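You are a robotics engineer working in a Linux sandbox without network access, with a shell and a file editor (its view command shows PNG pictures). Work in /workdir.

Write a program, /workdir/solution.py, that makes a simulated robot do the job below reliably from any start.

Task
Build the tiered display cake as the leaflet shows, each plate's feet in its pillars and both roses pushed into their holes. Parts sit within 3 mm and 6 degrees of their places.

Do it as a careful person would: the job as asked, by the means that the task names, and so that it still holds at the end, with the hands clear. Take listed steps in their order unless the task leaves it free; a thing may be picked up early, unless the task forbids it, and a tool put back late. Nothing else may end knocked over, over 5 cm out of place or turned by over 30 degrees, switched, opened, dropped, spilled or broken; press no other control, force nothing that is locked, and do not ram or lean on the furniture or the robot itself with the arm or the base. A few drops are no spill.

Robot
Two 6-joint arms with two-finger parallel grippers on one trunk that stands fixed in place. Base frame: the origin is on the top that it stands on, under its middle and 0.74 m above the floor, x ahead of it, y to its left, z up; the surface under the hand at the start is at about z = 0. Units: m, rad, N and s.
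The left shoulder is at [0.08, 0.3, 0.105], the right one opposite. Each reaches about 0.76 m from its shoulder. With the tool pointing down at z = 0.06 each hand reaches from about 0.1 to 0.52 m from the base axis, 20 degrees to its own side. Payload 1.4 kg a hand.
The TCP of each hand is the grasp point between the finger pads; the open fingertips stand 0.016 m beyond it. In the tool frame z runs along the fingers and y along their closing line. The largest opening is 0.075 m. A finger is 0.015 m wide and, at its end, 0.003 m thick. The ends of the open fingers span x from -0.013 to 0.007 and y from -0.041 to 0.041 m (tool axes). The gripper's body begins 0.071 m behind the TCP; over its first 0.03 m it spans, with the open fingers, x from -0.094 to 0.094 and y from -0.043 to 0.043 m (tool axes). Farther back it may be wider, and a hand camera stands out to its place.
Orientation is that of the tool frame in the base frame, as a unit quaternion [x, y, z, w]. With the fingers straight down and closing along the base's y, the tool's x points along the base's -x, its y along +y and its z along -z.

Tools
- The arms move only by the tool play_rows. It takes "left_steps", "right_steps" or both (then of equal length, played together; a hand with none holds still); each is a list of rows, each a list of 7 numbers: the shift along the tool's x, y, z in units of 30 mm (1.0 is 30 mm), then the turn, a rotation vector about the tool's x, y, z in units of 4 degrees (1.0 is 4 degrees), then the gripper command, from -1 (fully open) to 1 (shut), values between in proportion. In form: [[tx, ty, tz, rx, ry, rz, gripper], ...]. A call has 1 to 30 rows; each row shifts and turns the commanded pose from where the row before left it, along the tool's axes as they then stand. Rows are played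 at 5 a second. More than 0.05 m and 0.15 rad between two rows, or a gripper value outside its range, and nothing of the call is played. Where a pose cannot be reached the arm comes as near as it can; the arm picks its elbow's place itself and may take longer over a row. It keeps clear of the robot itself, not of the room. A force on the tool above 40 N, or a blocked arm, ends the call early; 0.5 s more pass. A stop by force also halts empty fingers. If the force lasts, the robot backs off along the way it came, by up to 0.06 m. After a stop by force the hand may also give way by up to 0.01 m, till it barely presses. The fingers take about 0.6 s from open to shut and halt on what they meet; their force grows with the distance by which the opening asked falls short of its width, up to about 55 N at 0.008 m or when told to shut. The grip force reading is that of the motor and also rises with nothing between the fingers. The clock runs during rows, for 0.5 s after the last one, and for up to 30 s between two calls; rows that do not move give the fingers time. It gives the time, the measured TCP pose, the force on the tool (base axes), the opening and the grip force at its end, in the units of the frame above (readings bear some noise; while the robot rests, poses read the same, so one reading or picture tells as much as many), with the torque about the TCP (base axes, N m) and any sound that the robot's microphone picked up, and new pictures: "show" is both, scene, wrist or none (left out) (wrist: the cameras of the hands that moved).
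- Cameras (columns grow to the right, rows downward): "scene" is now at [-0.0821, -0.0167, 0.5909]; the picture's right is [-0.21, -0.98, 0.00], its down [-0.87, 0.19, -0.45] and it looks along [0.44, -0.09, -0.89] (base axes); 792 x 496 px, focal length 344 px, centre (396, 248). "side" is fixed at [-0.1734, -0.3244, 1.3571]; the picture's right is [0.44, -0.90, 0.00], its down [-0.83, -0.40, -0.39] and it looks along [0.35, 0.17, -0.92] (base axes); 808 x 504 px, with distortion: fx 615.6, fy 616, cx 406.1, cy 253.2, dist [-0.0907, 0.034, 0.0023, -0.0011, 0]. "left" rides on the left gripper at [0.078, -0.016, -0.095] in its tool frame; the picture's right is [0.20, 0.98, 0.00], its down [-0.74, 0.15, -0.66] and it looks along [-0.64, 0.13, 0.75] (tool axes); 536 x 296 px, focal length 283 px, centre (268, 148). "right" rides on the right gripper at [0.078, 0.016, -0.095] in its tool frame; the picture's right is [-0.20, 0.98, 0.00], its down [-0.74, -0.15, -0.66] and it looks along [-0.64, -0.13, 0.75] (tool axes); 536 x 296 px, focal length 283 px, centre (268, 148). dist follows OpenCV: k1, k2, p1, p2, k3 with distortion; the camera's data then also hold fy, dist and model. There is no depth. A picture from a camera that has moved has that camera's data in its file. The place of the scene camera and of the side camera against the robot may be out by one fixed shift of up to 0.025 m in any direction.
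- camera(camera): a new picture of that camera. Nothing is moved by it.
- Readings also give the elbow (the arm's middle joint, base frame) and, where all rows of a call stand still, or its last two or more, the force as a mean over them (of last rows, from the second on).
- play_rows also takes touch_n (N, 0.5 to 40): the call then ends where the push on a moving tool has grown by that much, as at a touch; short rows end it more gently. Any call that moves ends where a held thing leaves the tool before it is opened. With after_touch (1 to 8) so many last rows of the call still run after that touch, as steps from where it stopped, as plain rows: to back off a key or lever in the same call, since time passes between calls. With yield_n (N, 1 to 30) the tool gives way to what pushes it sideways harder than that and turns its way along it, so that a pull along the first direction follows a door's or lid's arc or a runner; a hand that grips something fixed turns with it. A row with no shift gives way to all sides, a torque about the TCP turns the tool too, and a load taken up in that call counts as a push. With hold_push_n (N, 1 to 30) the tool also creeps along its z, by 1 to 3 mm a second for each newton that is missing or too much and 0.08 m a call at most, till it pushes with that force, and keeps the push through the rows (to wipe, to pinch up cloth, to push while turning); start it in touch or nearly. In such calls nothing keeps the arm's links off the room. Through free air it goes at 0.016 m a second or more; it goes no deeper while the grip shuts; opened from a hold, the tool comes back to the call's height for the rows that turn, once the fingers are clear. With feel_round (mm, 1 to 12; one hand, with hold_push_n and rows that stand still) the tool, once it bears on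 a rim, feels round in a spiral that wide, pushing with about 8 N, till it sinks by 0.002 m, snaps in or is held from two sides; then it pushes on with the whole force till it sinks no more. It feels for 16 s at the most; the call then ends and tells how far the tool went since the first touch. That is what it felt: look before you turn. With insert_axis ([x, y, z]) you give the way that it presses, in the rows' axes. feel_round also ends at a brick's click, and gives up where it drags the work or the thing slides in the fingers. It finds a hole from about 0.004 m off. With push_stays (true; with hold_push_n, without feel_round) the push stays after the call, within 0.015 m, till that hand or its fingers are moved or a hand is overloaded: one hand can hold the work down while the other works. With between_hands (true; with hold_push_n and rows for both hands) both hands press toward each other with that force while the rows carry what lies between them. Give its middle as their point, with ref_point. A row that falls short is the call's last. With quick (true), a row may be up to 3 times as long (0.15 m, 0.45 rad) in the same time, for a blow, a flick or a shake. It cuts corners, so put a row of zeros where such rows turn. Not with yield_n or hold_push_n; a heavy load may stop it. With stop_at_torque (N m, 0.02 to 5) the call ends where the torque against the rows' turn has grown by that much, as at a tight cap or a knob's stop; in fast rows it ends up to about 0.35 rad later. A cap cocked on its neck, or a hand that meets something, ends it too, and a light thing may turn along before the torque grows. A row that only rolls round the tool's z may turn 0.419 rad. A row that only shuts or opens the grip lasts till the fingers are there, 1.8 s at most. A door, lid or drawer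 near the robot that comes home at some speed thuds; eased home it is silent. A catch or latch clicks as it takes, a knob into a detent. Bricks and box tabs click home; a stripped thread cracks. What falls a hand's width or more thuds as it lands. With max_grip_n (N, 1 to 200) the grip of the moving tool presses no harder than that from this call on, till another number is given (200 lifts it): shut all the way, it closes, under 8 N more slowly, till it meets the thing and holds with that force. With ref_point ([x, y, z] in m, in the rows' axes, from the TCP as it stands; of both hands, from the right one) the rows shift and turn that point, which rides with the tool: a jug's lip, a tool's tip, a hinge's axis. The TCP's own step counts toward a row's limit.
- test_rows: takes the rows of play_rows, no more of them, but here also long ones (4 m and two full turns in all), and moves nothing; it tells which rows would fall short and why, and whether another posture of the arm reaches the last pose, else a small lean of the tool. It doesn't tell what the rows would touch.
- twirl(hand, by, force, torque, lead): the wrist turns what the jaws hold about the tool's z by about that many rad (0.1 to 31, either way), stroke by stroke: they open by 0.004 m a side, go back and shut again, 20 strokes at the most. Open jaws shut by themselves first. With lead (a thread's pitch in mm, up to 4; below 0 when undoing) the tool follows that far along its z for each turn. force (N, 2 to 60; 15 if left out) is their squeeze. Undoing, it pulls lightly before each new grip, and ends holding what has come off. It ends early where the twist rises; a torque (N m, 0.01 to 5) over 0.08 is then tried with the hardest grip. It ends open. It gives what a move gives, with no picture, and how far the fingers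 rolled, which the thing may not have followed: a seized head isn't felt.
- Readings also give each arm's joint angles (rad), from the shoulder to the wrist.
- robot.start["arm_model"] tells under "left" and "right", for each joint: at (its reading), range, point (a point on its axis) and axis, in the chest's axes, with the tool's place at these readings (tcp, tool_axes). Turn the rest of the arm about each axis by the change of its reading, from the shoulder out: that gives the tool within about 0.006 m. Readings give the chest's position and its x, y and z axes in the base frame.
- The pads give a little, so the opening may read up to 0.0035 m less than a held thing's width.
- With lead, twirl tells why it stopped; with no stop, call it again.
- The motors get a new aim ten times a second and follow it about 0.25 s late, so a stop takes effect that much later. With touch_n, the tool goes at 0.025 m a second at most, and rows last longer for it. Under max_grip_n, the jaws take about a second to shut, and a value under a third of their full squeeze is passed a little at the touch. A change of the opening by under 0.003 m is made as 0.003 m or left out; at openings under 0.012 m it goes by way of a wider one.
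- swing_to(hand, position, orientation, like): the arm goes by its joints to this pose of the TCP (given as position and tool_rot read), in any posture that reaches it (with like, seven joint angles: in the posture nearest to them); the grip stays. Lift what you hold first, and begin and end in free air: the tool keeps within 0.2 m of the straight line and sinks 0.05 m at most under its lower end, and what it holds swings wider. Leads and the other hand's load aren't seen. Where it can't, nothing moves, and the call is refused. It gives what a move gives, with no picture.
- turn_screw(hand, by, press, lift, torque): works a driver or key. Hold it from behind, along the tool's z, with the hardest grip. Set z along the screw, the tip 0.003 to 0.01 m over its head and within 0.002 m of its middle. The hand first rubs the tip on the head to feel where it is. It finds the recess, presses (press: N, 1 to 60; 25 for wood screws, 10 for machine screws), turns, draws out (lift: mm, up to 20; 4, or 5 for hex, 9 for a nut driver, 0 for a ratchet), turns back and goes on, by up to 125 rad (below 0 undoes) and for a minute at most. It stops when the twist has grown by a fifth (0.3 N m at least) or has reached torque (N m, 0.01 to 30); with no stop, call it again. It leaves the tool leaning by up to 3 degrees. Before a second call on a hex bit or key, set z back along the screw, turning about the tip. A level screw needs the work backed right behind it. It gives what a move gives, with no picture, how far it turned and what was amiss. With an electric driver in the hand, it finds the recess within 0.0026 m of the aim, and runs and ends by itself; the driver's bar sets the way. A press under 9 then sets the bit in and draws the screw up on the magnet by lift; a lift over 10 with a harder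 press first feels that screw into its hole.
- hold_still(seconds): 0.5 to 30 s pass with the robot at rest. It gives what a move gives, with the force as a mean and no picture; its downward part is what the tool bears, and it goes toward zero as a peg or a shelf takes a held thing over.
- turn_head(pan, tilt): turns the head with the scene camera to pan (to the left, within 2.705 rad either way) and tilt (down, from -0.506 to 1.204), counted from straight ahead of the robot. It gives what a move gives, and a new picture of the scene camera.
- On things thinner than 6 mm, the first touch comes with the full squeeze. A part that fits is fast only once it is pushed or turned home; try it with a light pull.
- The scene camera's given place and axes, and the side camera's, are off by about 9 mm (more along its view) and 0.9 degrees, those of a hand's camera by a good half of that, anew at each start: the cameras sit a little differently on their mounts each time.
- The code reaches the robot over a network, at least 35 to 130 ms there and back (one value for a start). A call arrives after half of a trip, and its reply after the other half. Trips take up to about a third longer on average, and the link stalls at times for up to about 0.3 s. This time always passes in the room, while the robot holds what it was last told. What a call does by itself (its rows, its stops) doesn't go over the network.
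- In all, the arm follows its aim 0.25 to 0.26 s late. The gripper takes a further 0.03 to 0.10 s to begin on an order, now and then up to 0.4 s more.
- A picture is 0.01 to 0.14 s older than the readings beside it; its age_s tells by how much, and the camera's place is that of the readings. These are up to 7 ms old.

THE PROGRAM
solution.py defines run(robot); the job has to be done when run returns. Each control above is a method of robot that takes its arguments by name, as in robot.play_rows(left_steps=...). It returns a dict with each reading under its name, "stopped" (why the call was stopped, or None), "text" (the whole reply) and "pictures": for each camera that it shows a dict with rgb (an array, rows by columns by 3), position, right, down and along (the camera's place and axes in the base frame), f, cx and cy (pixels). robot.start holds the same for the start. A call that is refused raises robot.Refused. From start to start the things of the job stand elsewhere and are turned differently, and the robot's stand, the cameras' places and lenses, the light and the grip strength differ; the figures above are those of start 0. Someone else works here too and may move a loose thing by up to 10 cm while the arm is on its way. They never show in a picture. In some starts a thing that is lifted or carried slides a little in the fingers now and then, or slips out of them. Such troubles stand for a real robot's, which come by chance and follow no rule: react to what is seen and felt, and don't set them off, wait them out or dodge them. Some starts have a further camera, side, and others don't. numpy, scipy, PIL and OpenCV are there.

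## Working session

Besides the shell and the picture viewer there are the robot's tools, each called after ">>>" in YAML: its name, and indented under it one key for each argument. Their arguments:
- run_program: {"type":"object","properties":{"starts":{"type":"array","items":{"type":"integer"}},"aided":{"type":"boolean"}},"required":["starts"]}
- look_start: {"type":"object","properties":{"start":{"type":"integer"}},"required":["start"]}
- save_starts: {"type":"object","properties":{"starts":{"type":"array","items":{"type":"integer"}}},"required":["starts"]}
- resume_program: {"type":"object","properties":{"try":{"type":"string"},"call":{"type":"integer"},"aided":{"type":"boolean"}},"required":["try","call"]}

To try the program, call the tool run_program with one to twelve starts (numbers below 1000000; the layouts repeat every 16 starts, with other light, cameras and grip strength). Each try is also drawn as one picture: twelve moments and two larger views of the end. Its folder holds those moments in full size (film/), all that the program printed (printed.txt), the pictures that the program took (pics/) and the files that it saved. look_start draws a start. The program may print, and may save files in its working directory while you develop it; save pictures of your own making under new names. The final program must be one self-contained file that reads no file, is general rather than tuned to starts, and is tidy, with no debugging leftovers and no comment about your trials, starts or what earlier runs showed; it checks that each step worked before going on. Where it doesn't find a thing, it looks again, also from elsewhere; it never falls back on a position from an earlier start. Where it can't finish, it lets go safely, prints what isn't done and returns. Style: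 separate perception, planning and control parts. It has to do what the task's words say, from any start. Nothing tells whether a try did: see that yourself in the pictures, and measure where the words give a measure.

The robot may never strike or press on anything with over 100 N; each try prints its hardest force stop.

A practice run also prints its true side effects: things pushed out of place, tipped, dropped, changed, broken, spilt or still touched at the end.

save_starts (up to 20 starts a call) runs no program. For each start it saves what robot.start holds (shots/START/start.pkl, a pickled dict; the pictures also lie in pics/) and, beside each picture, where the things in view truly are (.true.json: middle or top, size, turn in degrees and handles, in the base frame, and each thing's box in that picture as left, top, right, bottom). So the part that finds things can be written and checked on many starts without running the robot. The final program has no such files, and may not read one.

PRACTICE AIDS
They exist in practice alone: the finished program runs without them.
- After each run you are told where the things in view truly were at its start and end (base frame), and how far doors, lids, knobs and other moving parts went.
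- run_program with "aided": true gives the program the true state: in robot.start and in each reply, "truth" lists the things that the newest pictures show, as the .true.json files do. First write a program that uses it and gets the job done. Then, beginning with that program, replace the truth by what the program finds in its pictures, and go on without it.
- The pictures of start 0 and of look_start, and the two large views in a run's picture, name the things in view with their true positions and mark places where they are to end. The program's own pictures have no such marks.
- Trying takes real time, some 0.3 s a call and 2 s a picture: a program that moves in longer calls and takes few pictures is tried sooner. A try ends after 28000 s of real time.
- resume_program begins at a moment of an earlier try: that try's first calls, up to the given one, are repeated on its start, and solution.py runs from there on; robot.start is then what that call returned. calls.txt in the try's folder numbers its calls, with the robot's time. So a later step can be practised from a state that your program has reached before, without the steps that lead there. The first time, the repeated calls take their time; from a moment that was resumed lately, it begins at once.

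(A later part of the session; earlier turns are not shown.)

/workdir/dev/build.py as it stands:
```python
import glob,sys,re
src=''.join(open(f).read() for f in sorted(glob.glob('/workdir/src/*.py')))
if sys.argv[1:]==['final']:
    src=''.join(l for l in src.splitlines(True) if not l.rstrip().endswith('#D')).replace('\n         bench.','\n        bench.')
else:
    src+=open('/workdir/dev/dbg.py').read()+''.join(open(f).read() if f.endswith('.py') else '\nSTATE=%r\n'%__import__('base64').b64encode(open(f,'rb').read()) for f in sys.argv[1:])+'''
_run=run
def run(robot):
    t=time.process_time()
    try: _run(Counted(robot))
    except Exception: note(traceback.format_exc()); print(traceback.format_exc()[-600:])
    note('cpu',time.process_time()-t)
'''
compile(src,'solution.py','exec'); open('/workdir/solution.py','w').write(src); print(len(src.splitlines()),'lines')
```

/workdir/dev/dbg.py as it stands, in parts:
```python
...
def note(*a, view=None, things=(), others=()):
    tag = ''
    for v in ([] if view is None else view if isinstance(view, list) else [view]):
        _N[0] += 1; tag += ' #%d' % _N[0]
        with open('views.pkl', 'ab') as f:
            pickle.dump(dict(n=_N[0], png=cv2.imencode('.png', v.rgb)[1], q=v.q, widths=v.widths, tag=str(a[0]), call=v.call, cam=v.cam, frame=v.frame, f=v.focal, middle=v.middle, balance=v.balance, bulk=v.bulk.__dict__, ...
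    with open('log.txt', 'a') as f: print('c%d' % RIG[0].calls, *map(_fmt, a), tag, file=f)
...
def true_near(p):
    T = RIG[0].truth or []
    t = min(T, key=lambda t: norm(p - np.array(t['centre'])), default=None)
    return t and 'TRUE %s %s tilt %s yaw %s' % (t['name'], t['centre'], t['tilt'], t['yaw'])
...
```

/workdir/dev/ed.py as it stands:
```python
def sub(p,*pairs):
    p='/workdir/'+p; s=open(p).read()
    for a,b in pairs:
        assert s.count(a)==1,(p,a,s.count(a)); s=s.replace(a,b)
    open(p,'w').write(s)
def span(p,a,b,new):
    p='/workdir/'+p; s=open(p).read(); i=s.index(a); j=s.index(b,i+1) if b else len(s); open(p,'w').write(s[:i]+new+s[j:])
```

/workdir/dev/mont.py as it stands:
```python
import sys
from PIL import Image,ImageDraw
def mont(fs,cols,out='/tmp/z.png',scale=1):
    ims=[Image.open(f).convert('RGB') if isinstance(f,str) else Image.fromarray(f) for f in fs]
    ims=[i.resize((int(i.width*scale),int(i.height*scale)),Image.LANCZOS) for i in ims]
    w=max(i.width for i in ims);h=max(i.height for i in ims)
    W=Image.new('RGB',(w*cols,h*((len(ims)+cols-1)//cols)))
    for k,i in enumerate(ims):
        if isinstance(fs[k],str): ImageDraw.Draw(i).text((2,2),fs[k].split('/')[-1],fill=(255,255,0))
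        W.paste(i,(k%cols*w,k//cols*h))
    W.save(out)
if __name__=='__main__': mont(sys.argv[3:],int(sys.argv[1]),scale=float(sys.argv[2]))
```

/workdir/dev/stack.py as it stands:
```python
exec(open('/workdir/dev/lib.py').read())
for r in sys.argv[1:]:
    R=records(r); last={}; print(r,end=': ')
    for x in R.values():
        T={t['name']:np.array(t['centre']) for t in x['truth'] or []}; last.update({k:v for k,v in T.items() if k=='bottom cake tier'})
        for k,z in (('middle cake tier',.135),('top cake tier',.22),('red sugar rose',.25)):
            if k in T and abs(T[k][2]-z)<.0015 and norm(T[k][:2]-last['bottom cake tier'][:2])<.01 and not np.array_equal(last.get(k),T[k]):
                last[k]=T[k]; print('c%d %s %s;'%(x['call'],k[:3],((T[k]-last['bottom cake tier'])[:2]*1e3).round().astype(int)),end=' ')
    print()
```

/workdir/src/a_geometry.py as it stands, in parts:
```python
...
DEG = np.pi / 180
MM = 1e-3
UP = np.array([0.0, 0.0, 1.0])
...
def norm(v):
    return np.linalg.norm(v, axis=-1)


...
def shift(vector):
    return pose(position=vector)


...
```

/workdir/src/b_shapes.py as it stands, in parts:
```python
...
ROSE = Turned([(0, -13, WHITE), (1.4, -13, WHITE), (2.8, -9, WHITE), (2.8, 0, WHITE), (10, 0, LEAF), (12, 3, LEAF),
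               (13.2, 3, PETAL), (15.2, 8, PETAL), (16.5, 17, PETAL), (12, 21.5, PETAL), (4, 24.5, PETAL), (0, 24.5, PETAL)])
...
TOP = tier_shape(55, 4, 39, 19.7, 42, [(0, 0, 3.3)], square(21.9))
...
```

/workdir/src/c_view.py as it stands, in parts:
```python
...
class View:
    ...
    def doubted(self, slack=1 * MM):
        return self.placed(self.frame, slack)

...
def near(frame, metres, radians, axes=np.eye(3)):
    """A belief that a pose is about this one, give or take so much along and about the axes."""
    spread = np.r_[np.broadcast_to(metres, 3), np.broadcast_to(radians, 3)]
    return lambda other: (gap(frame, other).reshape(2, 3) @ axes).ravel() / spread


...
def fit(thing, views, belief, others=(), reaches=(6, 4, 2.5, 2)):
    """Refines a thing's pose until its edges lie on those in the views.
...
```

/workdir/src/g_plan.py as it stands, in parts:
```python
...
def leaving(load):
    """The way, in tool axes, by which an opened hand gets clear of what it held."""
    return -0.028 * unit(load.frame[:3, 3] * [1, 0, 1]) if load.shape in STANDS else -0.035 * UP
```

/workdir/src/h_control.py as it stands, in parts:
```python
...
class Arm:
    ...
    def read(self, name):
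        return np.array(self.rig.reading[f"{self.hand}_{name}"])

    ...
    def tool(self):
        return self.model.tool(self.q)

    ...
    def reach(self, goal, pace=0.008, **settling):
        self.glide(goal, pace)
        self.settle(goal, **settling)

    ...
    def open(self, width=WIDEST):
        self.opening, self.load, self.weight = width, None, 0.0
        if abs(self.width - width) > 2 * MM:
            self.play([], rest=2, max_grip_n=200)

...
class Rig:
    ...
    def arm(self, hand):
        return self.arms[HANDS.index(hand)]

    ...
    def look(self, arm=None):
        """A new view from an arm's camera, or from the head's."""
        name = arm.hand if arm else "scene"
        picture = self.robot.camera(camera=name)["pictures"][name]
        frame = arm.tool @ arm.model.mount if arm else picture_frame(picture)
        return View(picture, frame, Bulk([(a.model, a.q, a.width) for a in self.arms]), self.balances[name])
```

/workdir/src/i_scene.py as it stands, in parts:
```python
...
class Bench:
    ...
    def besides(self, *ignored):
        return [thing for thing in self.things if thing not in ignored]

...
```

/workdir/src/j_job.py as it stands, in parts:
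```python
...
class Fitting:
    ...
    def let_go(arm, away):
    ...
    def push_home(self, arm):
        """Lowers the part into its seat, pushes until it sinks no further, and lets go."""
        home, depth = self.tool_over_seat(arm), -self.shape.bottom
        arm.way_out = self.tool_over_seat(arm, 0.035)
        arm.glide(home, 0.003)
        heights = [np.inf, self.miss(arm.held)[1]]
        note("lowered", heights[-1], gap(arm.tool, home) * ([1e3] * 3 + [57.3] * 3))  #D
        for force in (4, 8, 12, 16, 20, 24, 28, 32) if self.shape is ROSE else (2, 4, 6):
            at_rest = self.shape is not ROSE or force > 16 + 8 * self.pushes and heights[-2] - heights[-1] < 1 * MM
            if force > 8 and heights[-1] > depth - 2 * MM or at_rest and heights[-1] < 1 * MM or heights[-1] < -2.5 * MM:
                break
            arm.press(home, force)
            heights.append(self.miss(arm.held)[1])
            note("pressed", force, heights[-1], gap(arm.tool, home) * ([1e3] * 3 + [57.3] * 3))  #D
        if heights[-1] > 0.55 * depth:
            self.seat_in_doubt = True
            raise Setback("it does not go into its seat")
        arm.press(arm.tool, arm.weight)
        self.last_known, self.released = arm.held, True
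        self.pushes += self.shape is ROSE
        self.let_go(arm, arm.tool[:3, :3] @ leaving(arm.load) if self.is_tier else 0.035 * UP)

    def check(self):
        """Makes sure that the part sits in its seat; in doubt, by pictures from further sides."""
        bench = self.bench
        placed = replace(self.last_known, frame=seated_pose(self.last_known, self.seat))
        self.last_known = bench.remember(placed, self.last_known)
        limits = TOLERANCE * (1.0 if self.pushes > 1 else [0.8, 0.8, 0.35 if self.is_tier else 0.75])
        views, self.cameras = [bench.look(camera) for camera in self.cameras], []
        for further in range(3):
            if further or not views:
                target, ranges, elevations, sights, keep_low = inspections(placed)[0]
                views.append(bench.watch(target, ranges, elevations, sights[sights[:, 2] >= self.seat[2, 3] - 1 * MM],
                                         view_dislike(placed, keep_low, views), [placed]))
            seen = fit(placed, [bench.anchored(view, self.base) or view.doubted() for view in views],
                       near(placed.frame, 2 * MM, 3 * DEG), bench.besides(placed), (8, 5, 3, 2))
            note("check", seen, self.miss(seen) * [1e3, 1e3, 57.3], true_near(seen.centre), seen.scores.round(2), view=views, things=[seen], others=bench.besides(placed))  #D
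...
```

```bash
cd /workdir && cat src/c_view.py src/d_find.py
```

```text
# ======================================================================================
# Perception
# ======================================================================================

def ramp(x, low, high):
    return np.clip((x - low) / (high - low), 0, 1)


class Bulk:
    """The robot's own body as something that blocks the view."""

    def __init__(self, postures):
        """postures: an (ArmModel, joints, finger opening) for each arm."""
        self.centres = np.concatenate([arm.spheres(q, width)[arm.round] for arm, q, width in postures])
        self.radii = np.concatenate([arm.radii[arm.round] for arm, _, _ in postures])
        self.hands = [(inverse(arm.tool(q)), arm.hand_solids(width)) for arm, q, width in postures]

    def hides(self, eye, points):
        rays, towards = unit(points - eye), self.centres - eye
        along = rays @ towards.T
        hidden = (((towards ** 2).sum(1) - along ** 2 < self.radii ** 2) & (along > 1.5 * self.radii)
                  & (along < norm(points - eye)[:, None])).any(1)
        for back, solids in self.hands:
            speed = np.einsum("spk,nk->nsp", solids[..., :3], (points - eye) @ back[:3, :3].T) + 1e-12
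            crossing = (solids[..., 3] - solids[..., :3] @ apply(back, eye[None])[0]) / speed
            enter, leave = np.where(speed < 0, crossing, 0).max(2), np.where(speed > 0, crossing, 1).min(2)
            hidden |= (enter < leave).any(1)
        return hidden


class View:
    """One picture, the camera that took it, and how like each material its pixels are."""

    def __init__(self, picture, frame, bulk, balance=(0.0, 0.0)):
        self.rgb, self.frame, self.bulk, self.balance = picture["rgb"], frame, bulk, balance
        self.focal = picture["f"]
        self.middle = np.array([picture["cx"], picture["cy"]]) - 0.5
        self.size = np.array(self.rgb.shape[1::-1])
        self.slack = 0.02 * MM

    def placed(self, frame, slack=0.02 * MM):
        """The same picture from a corrected camera pose; slack is how far it may still misplace things."""
        view = copy(self)
        view.frame, view.slack = frame, slack
        return view

    def doubted(self, slack=1 * MM):
        return self.placed(self.frame, slack)

    @property
    def eye(self):
        return self.frame[:3, 3]

    def project(self, points):
        local = (points - self.eye) @ self.frame[:3, :3]
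        return self.focal * local[..., :2] / np.maximum(local[..., 2:], 1e-3) + self.middle

    def rays(self, pixels):
        flat = (np.asarray(pixels, float) - self.middle) / self.focal
        return unit(np.concatenate([flat, np.ones_like(flat[..., :1])], -1)) @ self.frame[:3, :3].T

    def on_level(self, pixels, height):
        rays = self.rays(pixels)
        return self.eye + rays * (height - self.eye[2]) / np.minimum(rays[..., 2:], -1e-3)

    def pixel_size(self, point):
        return max((point - self.eye) @ self.frame[:3, 2], 0.02) / self.focal

    def shows(self, points, things=(), border=4):
        """Which points are in the picture and hidden by neither the robot nor the things."""
        pixels = self.project(points)
        seen = ((pixels > border) & (pixels < self.size - 1 - border)).all(1) & ~self.bulk.hides(self.eye, points)
        rays, distance = unit(points - self.eye), norm(points - self.eye)
        for thing in things:
            near = seen & (norm(np.cross(thing.centre - self.eye, rays)) < thing.shape.reach)
            if near.any():
                seen[near] = thing.cast(self.eye, rays[near])[0] > distance[near] - 1 * MM
        return seen

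    @cached_property
    def colour(self):
        return cv2.GaussianBlur(self.rgb.astype(np.float32), (0, 0), 0.7)

    @cached_property
    def hue(self):
        """Tint (green to red, the same in light and shade) and warmth (blue to yellow)."""
        red, green, blue = np.log(self.colour + 4).transpose(2, 0, 1)
        return red - 1.5 * green + 0.5 * blue - self.balance[0], green - blue - self.balance[1]

    def table_balance(self):
        """This camera's colour cast, judged by the table top, which fills most of a view."""
        tint, warmth = self.hue
        table = (warmth < 0.42) & (self.colour[..., 1] > 50)
        table &= tint < np.percentile(tint[table], 20) + 0.07
        return float(np.median(tint[table])) + 0.22, float(np.median(warmth[table])) - 0.26

    @cached_property
    def contrast(self):
        """Brightness and two colour differences, weighted so that colour edges count too."""
        return cv2.transform(self.colour, np.array([[0.33, 0.34, 0.33], [2.0, -3.0, 1.0], [0.4, 0.4, -0.8]]))

    @cached_property
    def likeness(self):
        tint, warmth = self.hue
        light = self.colour.max(2)
        around = cv2.blur(cv2.dilate(light, np.ones((21, 21), np.uint8)), (9, 9))
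        maps = np.zeros((VAGUE,) + light.shape, np.float32)
        untinted = ramp(tint, -0.15, -0.07) * ramp(tint, 0.26, 0.14) * ramp(light, 35, 75)
        maps[PALE] = np.maximum(untinted * ramp(warmth, 0.56, 0.4), ramp(self.colour.min(2), 175, 205))
        maps[CREAM] = np.maximum(maps[CREAM], untinted * ramp(warmth, 0.7, 0.5))
        maps[[GOLD, RIM]] = ramp(warmth, 0.33, 0.52) * ramp(tint, 0.25, 0.1) * ramp(light, 25, 55)
        maps[[RIBBON, PETAL]] = ramp(tint, 0.15, 0.38) * ramp(warmth - 0.5 * tint, 0.4, 0.2)
        maps[DARK] = ramp(light / (around + 1), 0.8, 0.5)
        maps[WOOD] = ramp(warmth, 0.35, 0.5) * ramp(tint, 0.0, 0.08)
        maps[LEAF] = (1 - maps[PETAL]) * (1 - maps[WHITE])
        maps[SHADE] = 0.7
        return maps

    def like(self, materials, pixels):
        column, row = np.moveaxis(np.clip(np.rint(pixels).astype(int), 0, self.size - 1), -1, 0)
        return self.likeness[materials, row, column]


class Outline:
    """The edges that a thing should show in a view."""

    def __init__(self, thing, view, others=(), spacing=3.0):
        size = view.pixel_size(thing.centre)
        points, across, before, beyond = thing.shape.edges(thing.local(view.eye), spacing * size)
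        points, across = apply(thing.frame, points), across @ thing.frame[:3, :3].T
        seen = view.shows(points, others)
        self.view, self.share = view, seen.sum() / max(len(seen), 1)
        self.points, self.before, self.beyond = points[seen], before[seen], beyond[seen]
        self.pixels = view.project(self.points)
        self.ragged = (self.before == PETAL) & (self.beyond == OPEN)
        self.stands_out = np.ones(len(self.points))
        rays, pale = unit(self.points - view.eye), np.isin(self.before, PALE)
        for other in others:
            ahead = pale & (norm(np.cross(other.centre - view.eye, rays)) < other.shape.reach)
            if ahead.any():
                self.stands_out[ahead] *= ~np.isin(other.cast(view.eye, rays[ahead])[1], PALE)
        self.normals = unit(across[seen] @ view.frame[:3, :2])

    def agreement(self, pixels, step=1.6):
        """How well the colours on both sides suit each edge, were it at these pixels."""
        aside, before, beyond = step * self.normals[:, None], self.before[:, None], self.beyond[:, None]
        outside = self.view.like(np.where(beyond == OPEN, before, beyond), pixels + aside)
        return self.view.like(before, pixels - aside) * np.where(beyond == OPEN, 1 - 0.7 * outside * self.stands_out[:, None], outside)

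    def best_shift(self, reach, stride=2):
        """The shift in the picture at which the colours agree best, and how well they do."""
        steps = stride * np.arange(-(reach // stride), reach // stride + 1)
        shifts = np.c_[tuple(grid(steps, steps))]
        scores = self.agreement(self.pixels[:, None] + shifts, max(1.6, stride)).mean(0)
        best = np.argmax(scores - 0.02 * (norm(shifts) / reach) ** 2)
        return shifts[best], scores[best]

    def measure(self, reach):
        """For each edge, how far along its normal the picture has it, and how plainly."""
        offsets = np.arange(-reach - 1, reach + 1.01, 0.5)
        pixels = self.pixels[:, None] + offsets[:, None] * self.normals[:, None]
        along = (self.normals[:, ::-1] * [1, -1])[:, None]
        colours = sum(cv2.remap(self.view.contrast, (pixels + side * along).astype(np.float32), None,
                                cv2.INTER_CUBIC, borderMode=cv2.BORDER_REPLICATE) for side in (-0.7, 0.7)) / 2
        slope = norm(np.gradient(colours, 0.5, axis=1))
        left, middle, right = slope[:, :-2], slope[:, 1:-1], slope[:, 2:]
        plain = middle ** 2 / (middle ** 2 + 7.0 ** 2) * (0.1 + 0.9 * self.agreement(pixels[:, 1:-1]))
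        plain *= (middle >= left) & (middle > right)
        pick = np.arange(len(plain)), np.argmax(
            plain * middle ** 0.25 * np.exp(-0.5 * (offsets[1:-1] / reach) ** 2), 1)
        fine = np.clip((right - left)[pick] / (2 * (2 * middle - left - right)[pick] + 1e-6), -1, 1)
        return offsets[1:-1][pick[1]] + 0.5 * fine, plain[pick]


def near(frame, metres, radians, axes=np.eye(3)):
    """A belief that a pose is about this one, give or take so much along and about the axes."""
    spread = np.r_[np.broadcast_to(metres, 3), np.broadcast_to(radians, 3)]
    return lambda other: (gap(frame, other).reshape(2, 3) @ axes).ravel() / spread


def slide(thing, view, reach, others=(), normal=UP):
    """The thing moved within a plane, by up to reach, to where its colours agree best."""
    outline = Outline(thing, view, others, spacing=5)
    if len(outline.points) < 8:
        return replace(thing, score=0.0)
    pixels = max(int(reach / view.pixel_size(thing.centre)), 2)
    moved, score = outline.best_shift(pixels, max(pixels // 12, 1 + (pixels > 4)))
    ray = view.rays(view.project(thing.centre) + moved)
    centre = view.eye + ray * ((thing.centre - view.eye) @ normal) / (ray @ normal)
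    return replace(thing, frame=shift(centre - thing.centre) @ thing.frame, score=score)


def fit(thing, views, belief, others=(), reaches=(6, 4, 2.5, 2)):
    """Refines a thing's pose until its edges lie on those in the views.

    belief gives the scaled errors of a pose by what was known before. Each view may have faults: a shift,
    a widened outline and a wrong scale. The result's score tells how plainly the views show the thing there.
    """
    frame, faults = thing.frame, np.zeros((len(views), 4))
    firmness = 1 / np.ravel([[view.slack / view.pixel_size(thing.centre)] * 2 + [0.1, 0.1 * MM / thing.shape.reach]
                             for view in views])
    for reach in reaches:
        rows, misses, plainness, spreads = [np.zeros((0, 6 + faults.size))], [[]], [[]], [[]]
        outlines = [Outline(replace(thing, frame=frame), view, others) for view in views]
        counts = [len(outline.points) for outline in outlines]
        for n, (view, outline) in enumerate(zip(views, outlines)):
            if not counts[n]:
                continue
            by_faults = np.zeros((len(outline.points),) + faults.shape)
            by_faults[:, n] = np.c_[outline.normals, outline.beyond == OPEN,
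                                    ((outline.pixels - outline.pixels.mean(0)) * outline.normals).sum(1)]
            outline.pixels = outline.pixels + (by_faults[:, n] @ faults[n])[:, None] * outline.normals
            local = (outline.points - view.eye) @ view.frame[:3, :3]
            slope = np.c_[outline.normals, -(outline.normals * local[:, :2]).sum(1) / local[:, 2]]
            slope = view.focal * slope / local[:, 2:] @ view.frame[:3, :3].T
            rows.append(np.c_[slope, np.cross(outline.points - frame[:3, 3], slope), by_faults.reshape(len(slope), -1)])
            miss, plain = outline.measure(reach)
            misses.append(miss)
            plainness.append(plain)
            spreads.append(0.7 + outline.ragged * 1.5 * MM / view.pixel_size(thing.centre))
        rows, misses, plainness, spreads = (np.concatenate(x) for x in (rows, misses, plainness, spreads))
        if len(rows) < 12:
            return replace(thing, score=0.0, marks=[np.zeros(0)] * len(views))
        doubt = belief(frame)
        doubt_rows = np.array([belief(nudge(frame, d)) - doubt for d in 1e-5 * np.eye(6)]).T / 1e-5
        known = np.diag(np.r_[np.ones(6), firmness ** 2])
        known[:6, :6] += doubt_rows.T @ doubt_rows
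        pull = -np.r_[doubt_rows.T @ doubt, firmness ** 2 * faults.ravel()]
        left = misses
        for scale in reach * np.array([0.7, 0.4, 0.3]):
            weights = plainness / (1 + (left / scale) ** 2) / spreads ** 2
            information = rows.T @ (weights[:, None] * rows) + known
            step = np.linalg.solve(information, rows.T @ (weights * misses) + pull)
            left = misses - rows @ step
        frame, faults = nudge(frame, step[:6]), faults + step[6:].reshape(faults.shape)
    marks = plainness * np.exp(-0.5 * (left / 1.2) ** 2)
    return replace(thing, frame=frame, score=float(marks.mean()), marks=np.split(marks, np.cumsum(counts)[:-1]),
                   covariance=np.linalg.inv(information)[:6, :6])


# The stretch of table (x, y) on which things are looked for.
AREA = np.array([[-0.06, -0.68], [0.62, 0.6]])
QUARTER = np.arange(-45, 45, 15) * DEG
DOWN = unit([[0.01, 0, -1]])


def best(things):
    return max(things, key=lambda thing: thing.score, default=None)


def area_spots(spacing):
    return np.c_[tuple(grid(*(np.arange(low, high, spacing) for low, high in AREA.T), [0.0]))]


def find_fixture(shape, view, yaws, height=0.0, lean=0.0, others=(), unsure=0.001):
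    """Searches the whole table for a large thing that stands at a known height."""
    base = pose(turn(1, lean), UP * height)
    mark = apply(base, (shape.middle if lean else UP * shape.top)[None])
    spots = area_spots(0.05)
    spots = spots[view.shows(spots + mark, others) & (view.like(shape.material, view.project(spots + mark)) > 0.5)]
    guesses = [slide(Thing(shape, pose(turn(2, yaw), spot) @ base), view, 0.035, others)
               for spot in spots for yaw in yaws]
    guesses.sort(key=lambda thing: -thing.score)
    return best(fit(guess, [view], near(guess.frame, [0.02, 0.02, unsure], [unsure, unsure, 0.2]), others, (10, 7, 4, 2.5, 2))
                for guess in guesses[:4])


def stack_motion(stack, centre, view):
    """The motion on the table that takes a stack of things to a new centre and turns it as the view shows it."""
    def support(motion):
        moved = [thing.moved(motion) for thing in stack]
        return sum(fit(thing, [view], near(thing.frame, 1 * MM, 0.3 * DEG), [other for other in moved if other is not thing], (3, 2)).support
                   for thing in moved)

    return max(pose(turn(2, np.arange(-45, 45, 1.5) * DEG), centre * [1, 1, 0]) @ shift(stack[0].centre * [-1, -1, 0]), key=support)


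def resting_poses(shape, spot, tilts=None):
    """The ways in which a small part can rest with its middle over a spot."""
    for tilt in np.array(tilts or ((0, 54, 84, 180) if shape is ROSE else (0, 90, 180))) * DEG:
        radius, height = (shape.profile - shape.middle[1:]).T
        lift = (radius * np.sin(tilt) - height * np.cos(tilt)).max()
        for azimuth in np.arange(0, 360, 30 if shape is ROSE else 15) * DEG if 0 < tilt < 3 else [0.0]:
            yield axis_frame(ring(np.sin(tilt), np.cos(tilt), azimuth), spot + UP * lift) @ shift(-shape.middle)


def resting_belief(thing, height=3 * MM):
    """A belief that a part keeps its tilt and height, which gives way to plain evidence."""
    def belief(frame):
        moved = Thing(thing.shape, frame).centre - thing.centre
        turned = gap(thing.frame, frame)[3:]
        firm = np.r_[moved[2] / height, turned[:2] / (1.5 * DEG)]
        return np.r_[moved[:2] / 0.01, turned[2] / 0.3, 2 * np.arcsinh(firm / 2)]
    return belief


def part_name(thing, view):
    if thing.shape is not ROSE:
        return "tall pillar" if thing.shape is TALL else "short pillar"
    column, row = np.rint(view.project(thing.at(UP * 0.012))).astype(int)
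    half = int(0.016 / view.pixel_size(thing.centre))
    patch = np.s_[max(row - half, 0):row + half, max(column - half, 0):column + half]
    weights = view.likeness[PETAL][patch] * view.colour[patch][..., 0] + 1e-6
    return "red rose" if np.average(view.hue[0][patch], weights=weights) > 1.15 else "pink rose"


def backdrop(eye, rays, things):
    """How far each ray goes before it meets one of the things or the table, and what it meets."""
    distances, materials = eye[2] / np.maximum(-rays[:, 2], 1e-3), np.full(len(rays), OPEN)
    for thing in things:
        ahead = np.flatnonzero(norm(np.cross(thing.centre - eye, rays)) < thing.shape.reach)
        distance, material = thing.cast(eye, rays[ahead])
        nearer = distance < distances[ahead]
        distances[ahead[nearer]], materials[ahead[nearer]] = distance[nearer], material[nearer] if thing.shape in FACES else VAGUE
    return distances, materials


def levels_under(view, pixel, fixtures):
    """The heights of the faces on which a part that is seen at a pixel may lie."""
    levels = []
    for level in [0.0] + [thing.frame[2, 3] + face for thing in fixtures for face in FACES.get(thing.shape, ())]:
        spot = view.on_level(pixel, level + 0.012)
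        drop = backdrop(spot, DOWN, fixtures)[0][0]
        if abs(drop - 0.012) < 3 * MM and all(thing.shape.distance(thing.local(spot)) > -8 * MM for thing in fixtures):
            levels.append(level)
    return levels or [0.0]


# What gives a part away: a material, the shapes that have it, the backdrops that hide it, and its least half width.
CLUES = [(PETAL, [ROSE], [RIBBON, VAGUE], 4 * MM), (WHITE, [TALL, SHORT], PALE + [VAGUE, DARK], 4 * MM)]
# On a cake, only its gold band shows a pillar.
CLUES_ON_CAKE = {ROSE: CLUES, **{shape: CLUES + [(GOLD, [shape], [OPEN, WOOD, GOLD, RIM, DARK, VAGUE], 1 * MM)]
                                 for shape in (TALL, SHORT)}}


def find_parts(view, fixtures, farthest=1.0, clues=CLUES):
    """The pillars and roses that a view shows."""
    step = 2
    pixels = np.stack(np.meshgrid(*(np.arange(0, n, step) for n in view.size)), -1)
    rays = view.rays(pixels)
    distance, behind = (x.reshape(pixels.shape[:2]) for x in backdrop(view.eye, rays.reshape(-1, 3), fixtures))
    ground = view.eye + distance[..., None] * rays
    inside = (((ground[..., :2] > AREA[0]) & (ground[..., :2] < AREA[1])).all(-1) & (norm(ground) > 0.07)
              & (distance < farthest))
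    inside[inside] = view.shows(ground[inside])
    found, light = [], ndimage.gaussian_filter(view.colour[::step, ::step, 0], 2) ** 2
    for material, shapes, alike, thinnest in clues:
        mask = ndimage.binary_fill_holes((view.likeness[material, ::step, ::step] > 0.6) & ndimage.binary_erosion(
            inside & ~np.isin(behind, alike), iterations=2))
        for _ in range(24 if material == WHITE else 4):
            for part in found:
                covered = np.zeros_like(mask)
                covered[mask] = part.cast(view.eye, rays[mask])[1] != OPEN
                mask &= ~ndimage.binary_dilation(covered, iterations=2)
            thickness = ndimage.distance_transform_edt(mask) * step * distance / view.focal
            seed = np.unravel_index(np.argmax(ndimage.gaussian_filter(thickness, 1) * (thickness >= thinnest) * light), mask.shape)
            if thickness[seed] < thinnest:
                break
            apart = norm(rays - rays[seed]) * distance[seed]
            pixel = pixels[mask & (apart < (0.012 if material == GOLD else 0.03))].mean(0)
            part = explain_patch([view], pixel, shapes, fixtures + found, levels_under(view, pixel, fixtures), material == GOLD)
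            mask &= apart > 0.01
            if part.score > 0.42 and all(norm(part.centre - other.centre) > 0.014 for other in found + fixtures):
                found.append(part)
    return found


def explain_patch(views, pixel, shapes, others, levels, is_band=False):
    """The part and pose that best account for a patch of the first view, and suit the other views."""
    fits = []
    for level in levels:
        guesses = []
        for shape in shapes:
            for frame in resting_poses(shape, UP * level):
                guess = Thing(shape, frame)
                mark = guess.at(UP * (shape.top - 6 * MM)) if is_band else guess.centre
                guess = guess.moved(shift(views[0].on_level(pixel, mark[2]) - mark))
                guess = slide(guess, views[0], 0.01 if is_band else 0.018, others)
                guess.score += sum(slide(guess, view, 2.5 * MM, others).score for view in views[1:])
                guesses.append(guess)
        guesses.sort(key=lambda thing: -thing.score)
        fits += [fit(guess, views, resting_belief(guess), others, (4, 2.5, 1.5)) for guess in guesses[:12 if is_band else 5]]
    return best(replace(part, score=part.score * min(1.0, 0.3 + Outline(part, views[0], others).share),
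                        name=part_name(part, views[0])) for part in fits)
```

```bash
cd /workdir && cat dev/dbg.py dev/lib.py; ls runs | tail -30; python3 dev/stack.py 030_start11 030_start2 030_start6 030_start10 030_start14 030_start15 024_start1
```

```text
import pickle, time, traceback, os, re
np.set_printoptions(precision=4, suppress=True, linewidth=220)
_N = [0]; RIG = []; TRUTH = []
def _fmt(a):
    if isinstance(a, (float, np.floating)): return '%.3g' % a
    if isinstance(a, Thing): return '<%s %s tilt %.1f az %.0f s %.2f>' % (a.name, a.centre, np.degrees(np.arccos(np.clip(a.axis[2], -1, 1))), np.degrees(np.arctan2(a.axis[1], a.axis[0])), a.score)
    if isinstance(a, list): return '[' + ' '.join(map(_fmt, a)) + ']'
    return str(a)
SHAPES = lambda: {k: v for k, v in globals().items() if isinstance(v, Shape)} | {'S0':STANDS[MIDDLE],'S1':STANDS[TOP],'B0':BRACKETS[MIDDLE],'B1':BRACKETS[TOP],'B2':BRACKETS[RACK]}
def _pack(t): return (next((k for k, v in SHAPES().items() if v is t.shape), None), t.frame, t.name, t.score)
def note(*a, view=None, things=(), others=()):
    tag = ''
    for v in ([] if view is None else view if isinstance(view, list) else [view]):
        _N[0] += 1; tag += ' #%d' % _N[0]
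        with open('views.pkl', 'ab') as f:
            pickle.dump(dict(n=_N[0], png=cv2.imencode('.png', v.rgb)[1], q=v.q, widths=v.widths, tag=str(a[0]), call=v.call, cam=v.cam, frame=v.frame, f=v.focal, middle=v.middle, balance=v.balance, bulk=v.bulk.__dict__, truth=v.truth, things=[_pack(t) for t in things if t], others=[_pack(t) for t in others]), f)
    with open('log.txt', 'a') as f: print('c%d' % RIG[0].calls, *map(_fmt, a), tag, file=f)
class Counted:
    def __init__(s, robot): s.r = robot; s.calls = 0; s.start = robot.start; s.Refused = robot.Refused; s.truth = robot.start.get('truth'); RIG[:] = [s]; [s.start.setdefault('pictures', {}).update(robot.camera(camera=c)['pictures']) for c in ('left', 'right', 'scene') if c not in s.start.get('pictures', {})]
    def __getattr__(s, n):
        def call(**k):
            s.calls += 1; o = getattr(s.r, n)(**k); s.last = o
            if n == 'camera': s.truth = o.get('truth')
            extra = [l for l in o['text'].split('\n') if re.search(r'sound|click|thud|short|keeps clear|crack', l) and 'pillar' not in l]
            if o.get('stopped') or extra: note('!!', n, o.get('stopped'), extra)
            return o
        return call
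_look = Rig.look
def look(self, arm=None):
    v = _look(self, arm); v.call = RIG[0].calls; v.cam = arm.hand if arm else 'scene'; v.truth = RIG[0].truth; v.q = [a.q for a in self.arms]; v.widths = [a.width for a in self.arms]; return v
Rig.look = look
def true_near(p):
    T = RIG[0].truth or []
    t = min(T, key=lambda t: norm(p - np.array(t['centre'])), default=None)
    return t and 'TRUE %s %s tilt %s yaw %s' % (t['name'], t['centre'], t['tilt'], t['yaw'])
_play = Arm.play
def play(self, corners, *a, **k):
    try: _play(self, corners, *a, **k)
    finally:
        with open('trace.txt', 'a') as f: print('c%d' % RIG[0].calls, self.hand, traceback.extract_stack(limit=2)[0].name, (self.tool[:3, 3] * 1e3).round(1), 'lead', (gap(self.tool, self.model.tool(self.aim)) * ([1e3] * 3 + [57.3] * 3)).round(1), 'q', np.degrees(self.q).round(0), np.degrees(self.aim - self.q).round(1), 'F', self.read('wrist_force'), 'w', self.width, file=f)
Arm.play = play
class _P(pickle.Pickler):
    def persistent_id(s, o):
        if isinstance(o, Shape): return next((k for k, v in SHAPES().items() if v is o), None)
        if isinstance(o, np.ndarray) and o.shape == (296, 536, 3): return '*pic'
        if isinstance(o, Counted): return '*robot'
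        if isinstance(o, View): return '*none' if not any(o is t[0] for t in s.tips.values()) else None
        if isinstance(o, type) and globals().get(o.__name__) is o: return o.__name__
class _U(pickle.Unpickler):
    def persistent_load(s, k): return RIG[0] if k == '*robot' else np.zeros((296, 536, 3), 'uint8') if k == '*pic' else None if k == '*none' else SHAPES().get(k) or globals()[k]
def checkpoint(bench, *more):
    for v, _, _ in bench.calibration.tips.values():
        for k in ('colour', 'hue', 'contrast', 'likeness', 'rgb', 'truth'): v.__dict__.pop(k, None)
    with open('state_%04d.pkl' % RIG[0].calls, 'wb') as f: p = _P(f); p.tips = bench.calibration.tips; p.dump((RIG[0].calls, bench, *more))
    note('checkpoint', *more)
def restore(bench, steps):
    if 'STATE' not in globals(): return bench, steps
    import io, base64
    RIG[0].calls, bench, done, *more = _U(io.BytesIO(base64.b64decode(STATE))).load(); bench.rig.take(RIG[0].start)
    return bench, steps[done:]
import glob,pickle,sys,time,json
sys.path.insert(0,'/workdir/dev')
for _f in sorted(glob.glob('/workdir/src/*.py')): exec(compile(open(_f).read(),_f,'exec'))
np.set_printoptions(precision=3,suppress=True,linewidth=200)
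from mont import mont
def draw(view,things,s=2,others=(),mask=False,crop=None):
    im=cv2.resize(view.rgb,None,fx=s,fy=s,interpolation=cv2.INTER_CUBIC)
    if mask:
        v,u=np.mgrid[0:view.size[1]:2,0:view.size[0]:2]; h=view.bulk.hides(view.eye,view.eye+view.rays(np.c_[u.ravel(),v.ravel()])*2).reshape(u.shape)
        for c in cv2.findContours(h.astype('uint8'),cv2.RETR_LIST,cv2.CHAIN_APPROX_SIMPLE)[0]: cv2.polylines(im,[c*2*s],True,(255,0,255))
    for t in things:
        o=Outline(t,view,[x for x in list(things)+list(others) if x is not t])
        if not len(o.points): continue
        m,p=o.measure(2)
        for px,q in zip(o.pixels,p*np.exp(-.5*m*m)): cv2.circle(im,tuple(np.rint(((px+.5)*s-.5)*16).astype(int)),12,(0,0,255) if q>.3 else (255,0,0),-1,cv2.LINE_AA,4)
        cv2.putText(im,f'{t.name} {t.score:.2f}',tuple((view.project(t.centre)*s+[10,10]).astype(int)),0,.45,(0,255,255))
    if crop:
        c=(view.project(things[0].centre)*s); im=cv2.getRectSubPix(im,(crop*s,crop*s),tuple(map(float,np.rint(c)+.5)))
    return im
def picframe(p): return pose(Rotation.from_matrix(np.c_[p['right'],p['down'],p['along']]).as_matrix(),p['position'])
ARMS={h:ArmModel(h) for h in HANDS}
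def logview(l,C=None):
    o=l['last']; v=View(l['pic'],picframe(l['pic']),None)
    A={h:ArmModel(h) for h in HANDS}
    if C is not None:
        A[l['cam']].base=C@inverse(v.frame)@A[l['cam']].base; v.frame=C
    v.bulk=Bulk([(A[h],A[h].joints(o[h+'_joint angles']),o[h+'_width']) for h in HANDS]); return v
def bundle(pairs,fixed={},pose_sig=(.01,.1),others=lambda t,v:()):
    """pairs: (thing, view). Solves dr,dz per circle. fixed: {(r,z):(fix_r,fix_z)}"""
    keys={};blocks=[]
    for t,v in pairs:
        o=Outline(t,v,others(t,v)); 
        if len(o.points)<12: continue
        m,p=o.measure(3); P=apply(inverse(t.frame),o.points); sh=t.shape
        d=np.abs(norm(P[:,None,:2]-sh.origins[:,:2])-sh.start)+np.abs(P[:,None,2]-sh.origins[:,2]); c=d.argmin(1); ok=d.min(1)<1e-6
        loc=(o.points-v.eye)@v.frame[:3,:3]; sl=v.focal*np.c_[o.normals,-(o.normals*loc[:,:2]).sum(1)/loc[:,2]]/loc[:,2:]@v.frame[:3,:3].T
        A=np.c_[sl,np.cross(o.points-t.frame[:3,3],sl)]; B=np.zeros((len(A),80)); sl=sl@t.frame[:3,:3]
        for i in np.where(ok)[0]:
            og=sh.origins[c[i]]; k=(round(sh.start[c[i]]*1e3,1),round(og[2]*1e3,1)); j=keys.setdefault(k,len(keys))
            B[i,2+2*j]=sl[i]@unit((P[i]-og)*[1,1,0])*MM; B[i,3+2*j]=sl[i,2]*MM; B[i,int(og[2]<0)]=sl[i]@(np.sign(og)*[1,1,0])*MM
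        blocks.append((A[ok],B[ok],m[ok],p[ok]))
    left=[b[2] for b in blocks]
    for sc in (2,1,.7,.7):
        H=np.eye(80)*.05; g=np.zeros(80)
        for k,f in fixed.items():
            for a in (0,1):
                if f[a] and k in keys: H[2+2*keys[k]+a,2+2*keys[k]+a]=1e9
        S=[]
        for (A,B,m,p),l in zip(blocks,left):
            w=p/(1+(l/sc)**2); Ai=np.linalg.inv(A.T@(w[:,None]*A)+np.diag(np.repeat(1/np.array(pose_sig)**2,3))); AB=A.T@(w[:,None]*B)
            H+=B.T@(w[:,None]*B)-AB.T@Ai@AB; g+=B.T@(w*m)-AB.T@Ai@A.T@(w*m); S.append((w,Ai))
        x=np.linalg.solve(H,g); left=[m-B@x-A@Ai@A.T@(w*(m-B@x)) for (A,B,m,p),(w,Ai) in zip(blocks,S)]
    sd=np.sqrt(np.diag(np.linalg.inv(H))); Ball=np.concatenate([b[1] for b in blocks]); l=np.concatenate(left); p=np.concatenate([b[3] for b in blocks])
    print('views',len(blocks),'holes %+.2f±%.2f feet %+.2f±%.2f'%(x[0],sd[0],x[1],sd[1]))
    for k,j in sorted(keys.items(),key=lambda a:a[0][::-1]):
        s=Ball[:,2+2*j]!=0; print('  (%5.1f,%5.1f) -> r %.2f±%.2f z %.2f±%.2f  n %d plain %.2f med %.2f'%(*k,k[0]+x[2+2*j],sd[2+2*j],k[1]+x[3+2*j],sd[3+2*j],s.sum(),p[s].mean(),np.median(abs(l[s]))))
def truth_of(s):
    T=[]
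    for f in glob.glob(f'/workdir/shots/{s%16}/pics/*.true.json'):
        for t in json.load(open(f))['things']:
            if not any(t['centre']==u['centre'] for u in T): T.append(t)
    return T
SH={k:v for k,v in list(globals().items()) if isinstance(v,Shape)}|{'S0':STANDS[MIDDLE],'S1':STANDS[TOP],'B0':BRACKETS[MIDDLE],'B1':BRACKETS[TOP],'B2':BRACKETS[RACK]}
def note(*a,**k): pass
def true_near(p): return ''
def rundir(r): return sorted(glob.glob(f'/workdir/runs/*{r}'))[-1]
def records(r):
    d=rundir(r); out={}
    with open(d+'/views.pkl','rb') as f:
        while True:
            try: x=pickle.load(f); x['dir']=d; out[x['n']]=x
            except EOFError: return out
def unpack(L): return [Thing(SH[k],f,n,s) for k,f,n,s in L if k]
def recview(x):
    b=Bulk.__new__(Bulk); b.__dict__.update(x['bulk'])
    if 'png' in x: rgb=cv2.imdecode(x['png'],1)
    else:
        calls=[int(l.split()[0]) for l in open(x['dir']+'/calls.txt') if 'camera' in l]
        files=sorted([f for f in glob.glob(x['dir']+'/pics/*.png') if '/000_' not in f],key=lambda f:int(f.split('/')[-1].split('_')[0]))
        rgb=cv2.imread(files[calls.index(x['call'])])[...,::-1].copy()
    return View(dict(rgb=rgb,f=x['f'],cx=x['middle'][0]+.5,cy=x['middle'][1]+.5),x['frame'],b,x['balance'])
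def layout(s):
    T=truth_of(s); th={}; loose=[]
    for t in T:
        c=np.array(t['centre']); n=t['name']
        if 'tier' in n:
            sh={'b':BOTTOM,'m':MIDDLE,'t':TOP}[n[0]]; th[sh]=Thing(sh,shift([c[0],c[1],0 if sh is BOTTOM else STAND_HEIGHT]),n)
            if sh in STANDS: th[STANDS[sh]]=Thing(STANDS[sh],th[sh].frame)
        elif n=='leaflet':
            f=pose(turn(2,(t['yaw']+90)*DEG)@turn(1,LEAFLET_LEAN),c); th[LEAFLET]=Thing(LEAFLET,shift([-.022,0,0])@f@shift(-LEAFLET.middle))
        elif 'pillar' in n or 'rose' in n:
            sh=ROSE if 'rose' in n else TALL if 'tall' in n else SHORT; ti=t['tilt']*DEG
            loose.append(Thing(sh,axis_frame(ring(np.sin(ti),np.cos(ti),(t['yaw']-90)*DEG),c)@shift(-sh.middle),n.replace('sugar ','')))
    th[RACK]=Thing(RACK,shift(th[BOTTOM].frame[:3,3]+[0,.285,0]))
    th[BRACKETS[RACK]]=Thing(BRACKETS[RACK],th[RACK].frame)
    return th,loose
class _U(pickle.Unpickler):
    def persistent_load(s,k): return None if k in('*robot','*none') else np.zeros((296,536,3),'uint8') if k=='*pic' else SH.get(k) or globals()[k]
def state(r,n=0): return _U(open(sorted(glob.glob(rundir(r)+'/state_*.pkl'))[n],'rb')).load()[1]
019_start11
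019_start3
020_start0
021_start0
022_start1
022_start3
022_start5
022_start7
023_start3
024_start1
024_start3
024_start5
024_start7
025_start12
025_start13
025_start7
025_start8
026_start13
027_start13
028_start0
028_start2
028_start4
029_start2
030_start10
030_start11
030_start14
030_start15
030_start2
030_start6
030_start9
030_start11: c366 mid [0 0]; c406 mid [ 0 -1]; c493 mid [ 1 -1]; c563 mid [1 0]; c608 top [ 2 -1]; c656 mid [ 1 -1]; c656 top [ 3 -1]; c656 red [ 3 -2]; 
030_start2: c567 mid [1 1]; c664 mid [0 1]; c740 mid [1 1]; c786 mid [1 0]; c830 top [1 1]; c872 top [2 1]; c872 red [2 1]; 
030_start6: c345 mid [0 1]; c398 mid [1 1]; c435 mid [0 1]; c479 mid [0 2]; c570 top [1 1]; c617 mid [0 1]; c617 top [0 1]; c617 red [-1  1]; 
030_start10: c343 mid [0 1]; c385 mid [0 0]; c534 top [0 1]; c571 top [-1  1]; c571 red [-2  0]; 
030_start14: c379 mid [-1 -1]; c456 mid [ 0 -1]; c683 top [ 0 -1]; c727 top [1 0]; c727 red [ 1 -1]; 
030_start15: c416 mid [0 1]; c590 mid [1 1]; c627 mid [0 2]; c634 mid [0 1]; c641 mid [0 2]; c691 mid [1 1]; c736 top [2 2]; c879 top [2 1]; c879 red [2 1]; 
024_start1: c382 mid [0 0]; c481 mid [1 0]; c561 mid [ 1 -1]; c609 mid [1 0]; c797 top [1 1]; c850 top [3 0]; c850 red [3 0]; 
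```

```bash
cd /workdir && cat > /tmp/e7.py <<'EOF'
exec(open('/workdir/dev/ed.py').read())
sub('src/j_job.py',
('''        self.pushes += self.shape is ROSE
        self.let_go(arm, arm.tool[:3, :3] @ leaving(arm.load) if self.is_tier else 0.035 * UP)
''','''        self.pushes += self.shape is ROSE
        if self.step.base is TOP:
            self.straighten_cake(arm)
        self.let_go(arm, arm.tool[:3, :3] @ leaving(arm.load) if self.is_tier else 0.035 * UP)

    def straighten_cake(self, arm):
        """The pillars have some play, so the last push may leave the cake leaning. Sets it upright by the part in the hand."""
        tier, others = self.base, self.bench.besides(self.base) + [arm.held]
        for _ in range(3 * bool(self.cameras)):
            views = [self.bench.look(camera).doubted() for camera in self.cameras]
            seen = fit(tier, views, near(tier.frame, [3 * MM, 3 * MM, 0.5 * MM], 0.3 * DEG), others)
            lean = (seen.centre - tier.centre) * [1, 1, 0]
            note("lean", lean * 1e3, seen.score, true_near(seen.centre), view=views, things=[seen], others=others)  #D
            if seen.score < 0.4 or not 1.2 * MM < norm(lean) < 5 * MM:
                break
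            arm.reach(shift(-lean) @ arm.tool, tolerance=0.5 * MM)
'''))
EOF
python3 /tmp/e7.py; ls runs/030_start11/*.pkl runs/024_start1/state* runs/030_start2/state* runs/030_start15/state*| tr '\n' ' '
```

```text
runs/024_start1/state_0067.pkl runs/024_start1/state_0117.pkl runs/024_start1/state_0156.pkl runs/024_start1/state_0196.pkl runs/024_start1/state_0241.pkl runs/024_start1/state_0287.pkl runs/024_start1/state_0382.pkl runs/024_start1/state_0482.pkl runs/024_start1/state_0562.pkl runs/024_start1/state_0610.pkl runs/024_start1/state_0759.pkl runs/024_start1/state_0797.pkl runs/030_start11/state_0066.pkl runs/030_start11/state_0114.pkl runs/030_start11/state_0154.pkl runs/030_start11/state_0197.pkl runs/030_start11/state_0235.pkl runs/030_start11/state_0292.pkl runs/030_start11/state_0366.pkl runs/030_start11/state_0407.pkl runs/030_start11/state_0447.pkl runs/030_start11/state_0494.pkl runs/030_start11/state_0564.pkl runs/030_start11/state_0608.pkl runs/030_start11/views.pkl runs/030_start15/state_0068.pkl runs/030_start15/state_0108.pkl runs/030_start15/state_0151.pkl runs/030_start15/state_0195.pkl runs/030_start15/state_0230.pkl runs/030_start15/state_0293.pkl runs/030_start15/state_0416.pkl runs/030_start15/state_0488.pkl runs/030_start15/state_0535.pkl runs/030_start15/state_0642.pkl runs/030_start15/state_0692.pkl runs/030_start15/state_0736.pkl runs/030_start2/state_0096.pkl runs/030_start2/state_0143.pkl runs/030_start2/state_0188.pkl runs/030_start2/state_0228.pkl runs/030_start2/state_0267.pkl runs/030_start2/state_0478.pkl runs/030_start2/state_0567.pkl runs/030_start2/state_0620.pkl runs/030_start2/state_0671.pkl runs/030_start2/state_0741.pkl runs/030_start2/state_0789.pkl runs/030_start2/state_0830.pkl 
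```

```bash
cd /workdir && python3 dev/build.py runs/030_start11/state_0608.pkl
```

```text
2323 lines
```

>>> resume_program:
  try: "030_start11"
  call: 608
  aided: true

```text
start 11: the program ran to its end; ended at 1434 s after 63 calls; force stops 0; side effects: none; picture: runs/031_start11/film.png
truly, at the start (base frame, m): middle cake tier middle [0.29, -0.3, 0.063], turned -90.0 degrees; top cake tier middle [0.455, -0.305, 0.06], turned -90.0 degrees; tall pillar middle [0.424, 0.193, 0.032], turned 142.0 degrees; short pillar middle [0.479, 0.415, 0.009], turned -136.0 degrees; tall pillar middle [0.396, 0.136, 0.032], turned 122.0 degrees; short pillar middle [0.164, 0.08, 0.009], turned -171.0 degrees; tall pillar middle [0.189, 0.405, 0.032], turned -1.0 degrees; short pillar middle [0.363, 0.448, 0.009], turned 176.0 degrees; tall pillar middle [0.234, 0.269, 0.032], turned 133.0 degrees; short pillar middle [0.39, 0.265, 0.009], turned 119.0 degrees; pink sugar rose middle [0.419, 0.328, 0.019], turned -34.0 degrees; red sugar rose middle [0.134, 0.002, 0.019], turned -139.0 degrees; leaflet middle [0.582, 0.143, 0.133], turned -82.0 degrees; bottom cake tier middle [0.31, -0.05, 0.032], turned -90.0 degrees
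truly, at the end (base frame, m): middle cake tier middle [0.311, -0.05, 0.135], turned -90.0 degrees; top cake tier middle [0.311, -0.049, 0.22], turned -90.0 degrees; tall pillar middle [0.347, -0.013, 0.083], turned 92.0 degrees; short pillar middle [0.333, -0.028, 0.176], turned -10.0 degrees; tall pillar middle [0.274, -0.087, 0.083], turned 62.0 degrees; short pillar middle [0.289, -0.072, 0.176], turned 159.0 degrees; tall pillar middle [0.347, -0.087, 0.083], turned 167.0 degrees; short pillar middle [0.333, -0.072, 0.176], turned -19.0 degrees; tall pillar middle [0.274, -0.013, 0.083], turned -6.0 degrees; short pillar middle [0.289, -0.028, 0.176], turned 63.0 degrees; red sugar rose middle [0.31, -0.05, 0.25], turned -129.0 degrees; bottom cake tier middle [0.31, -0.05, 0.032], turned -90.0 degrees; leaflet middle [0.582, 0.143, 0.133], turned -82.0 degrees
```

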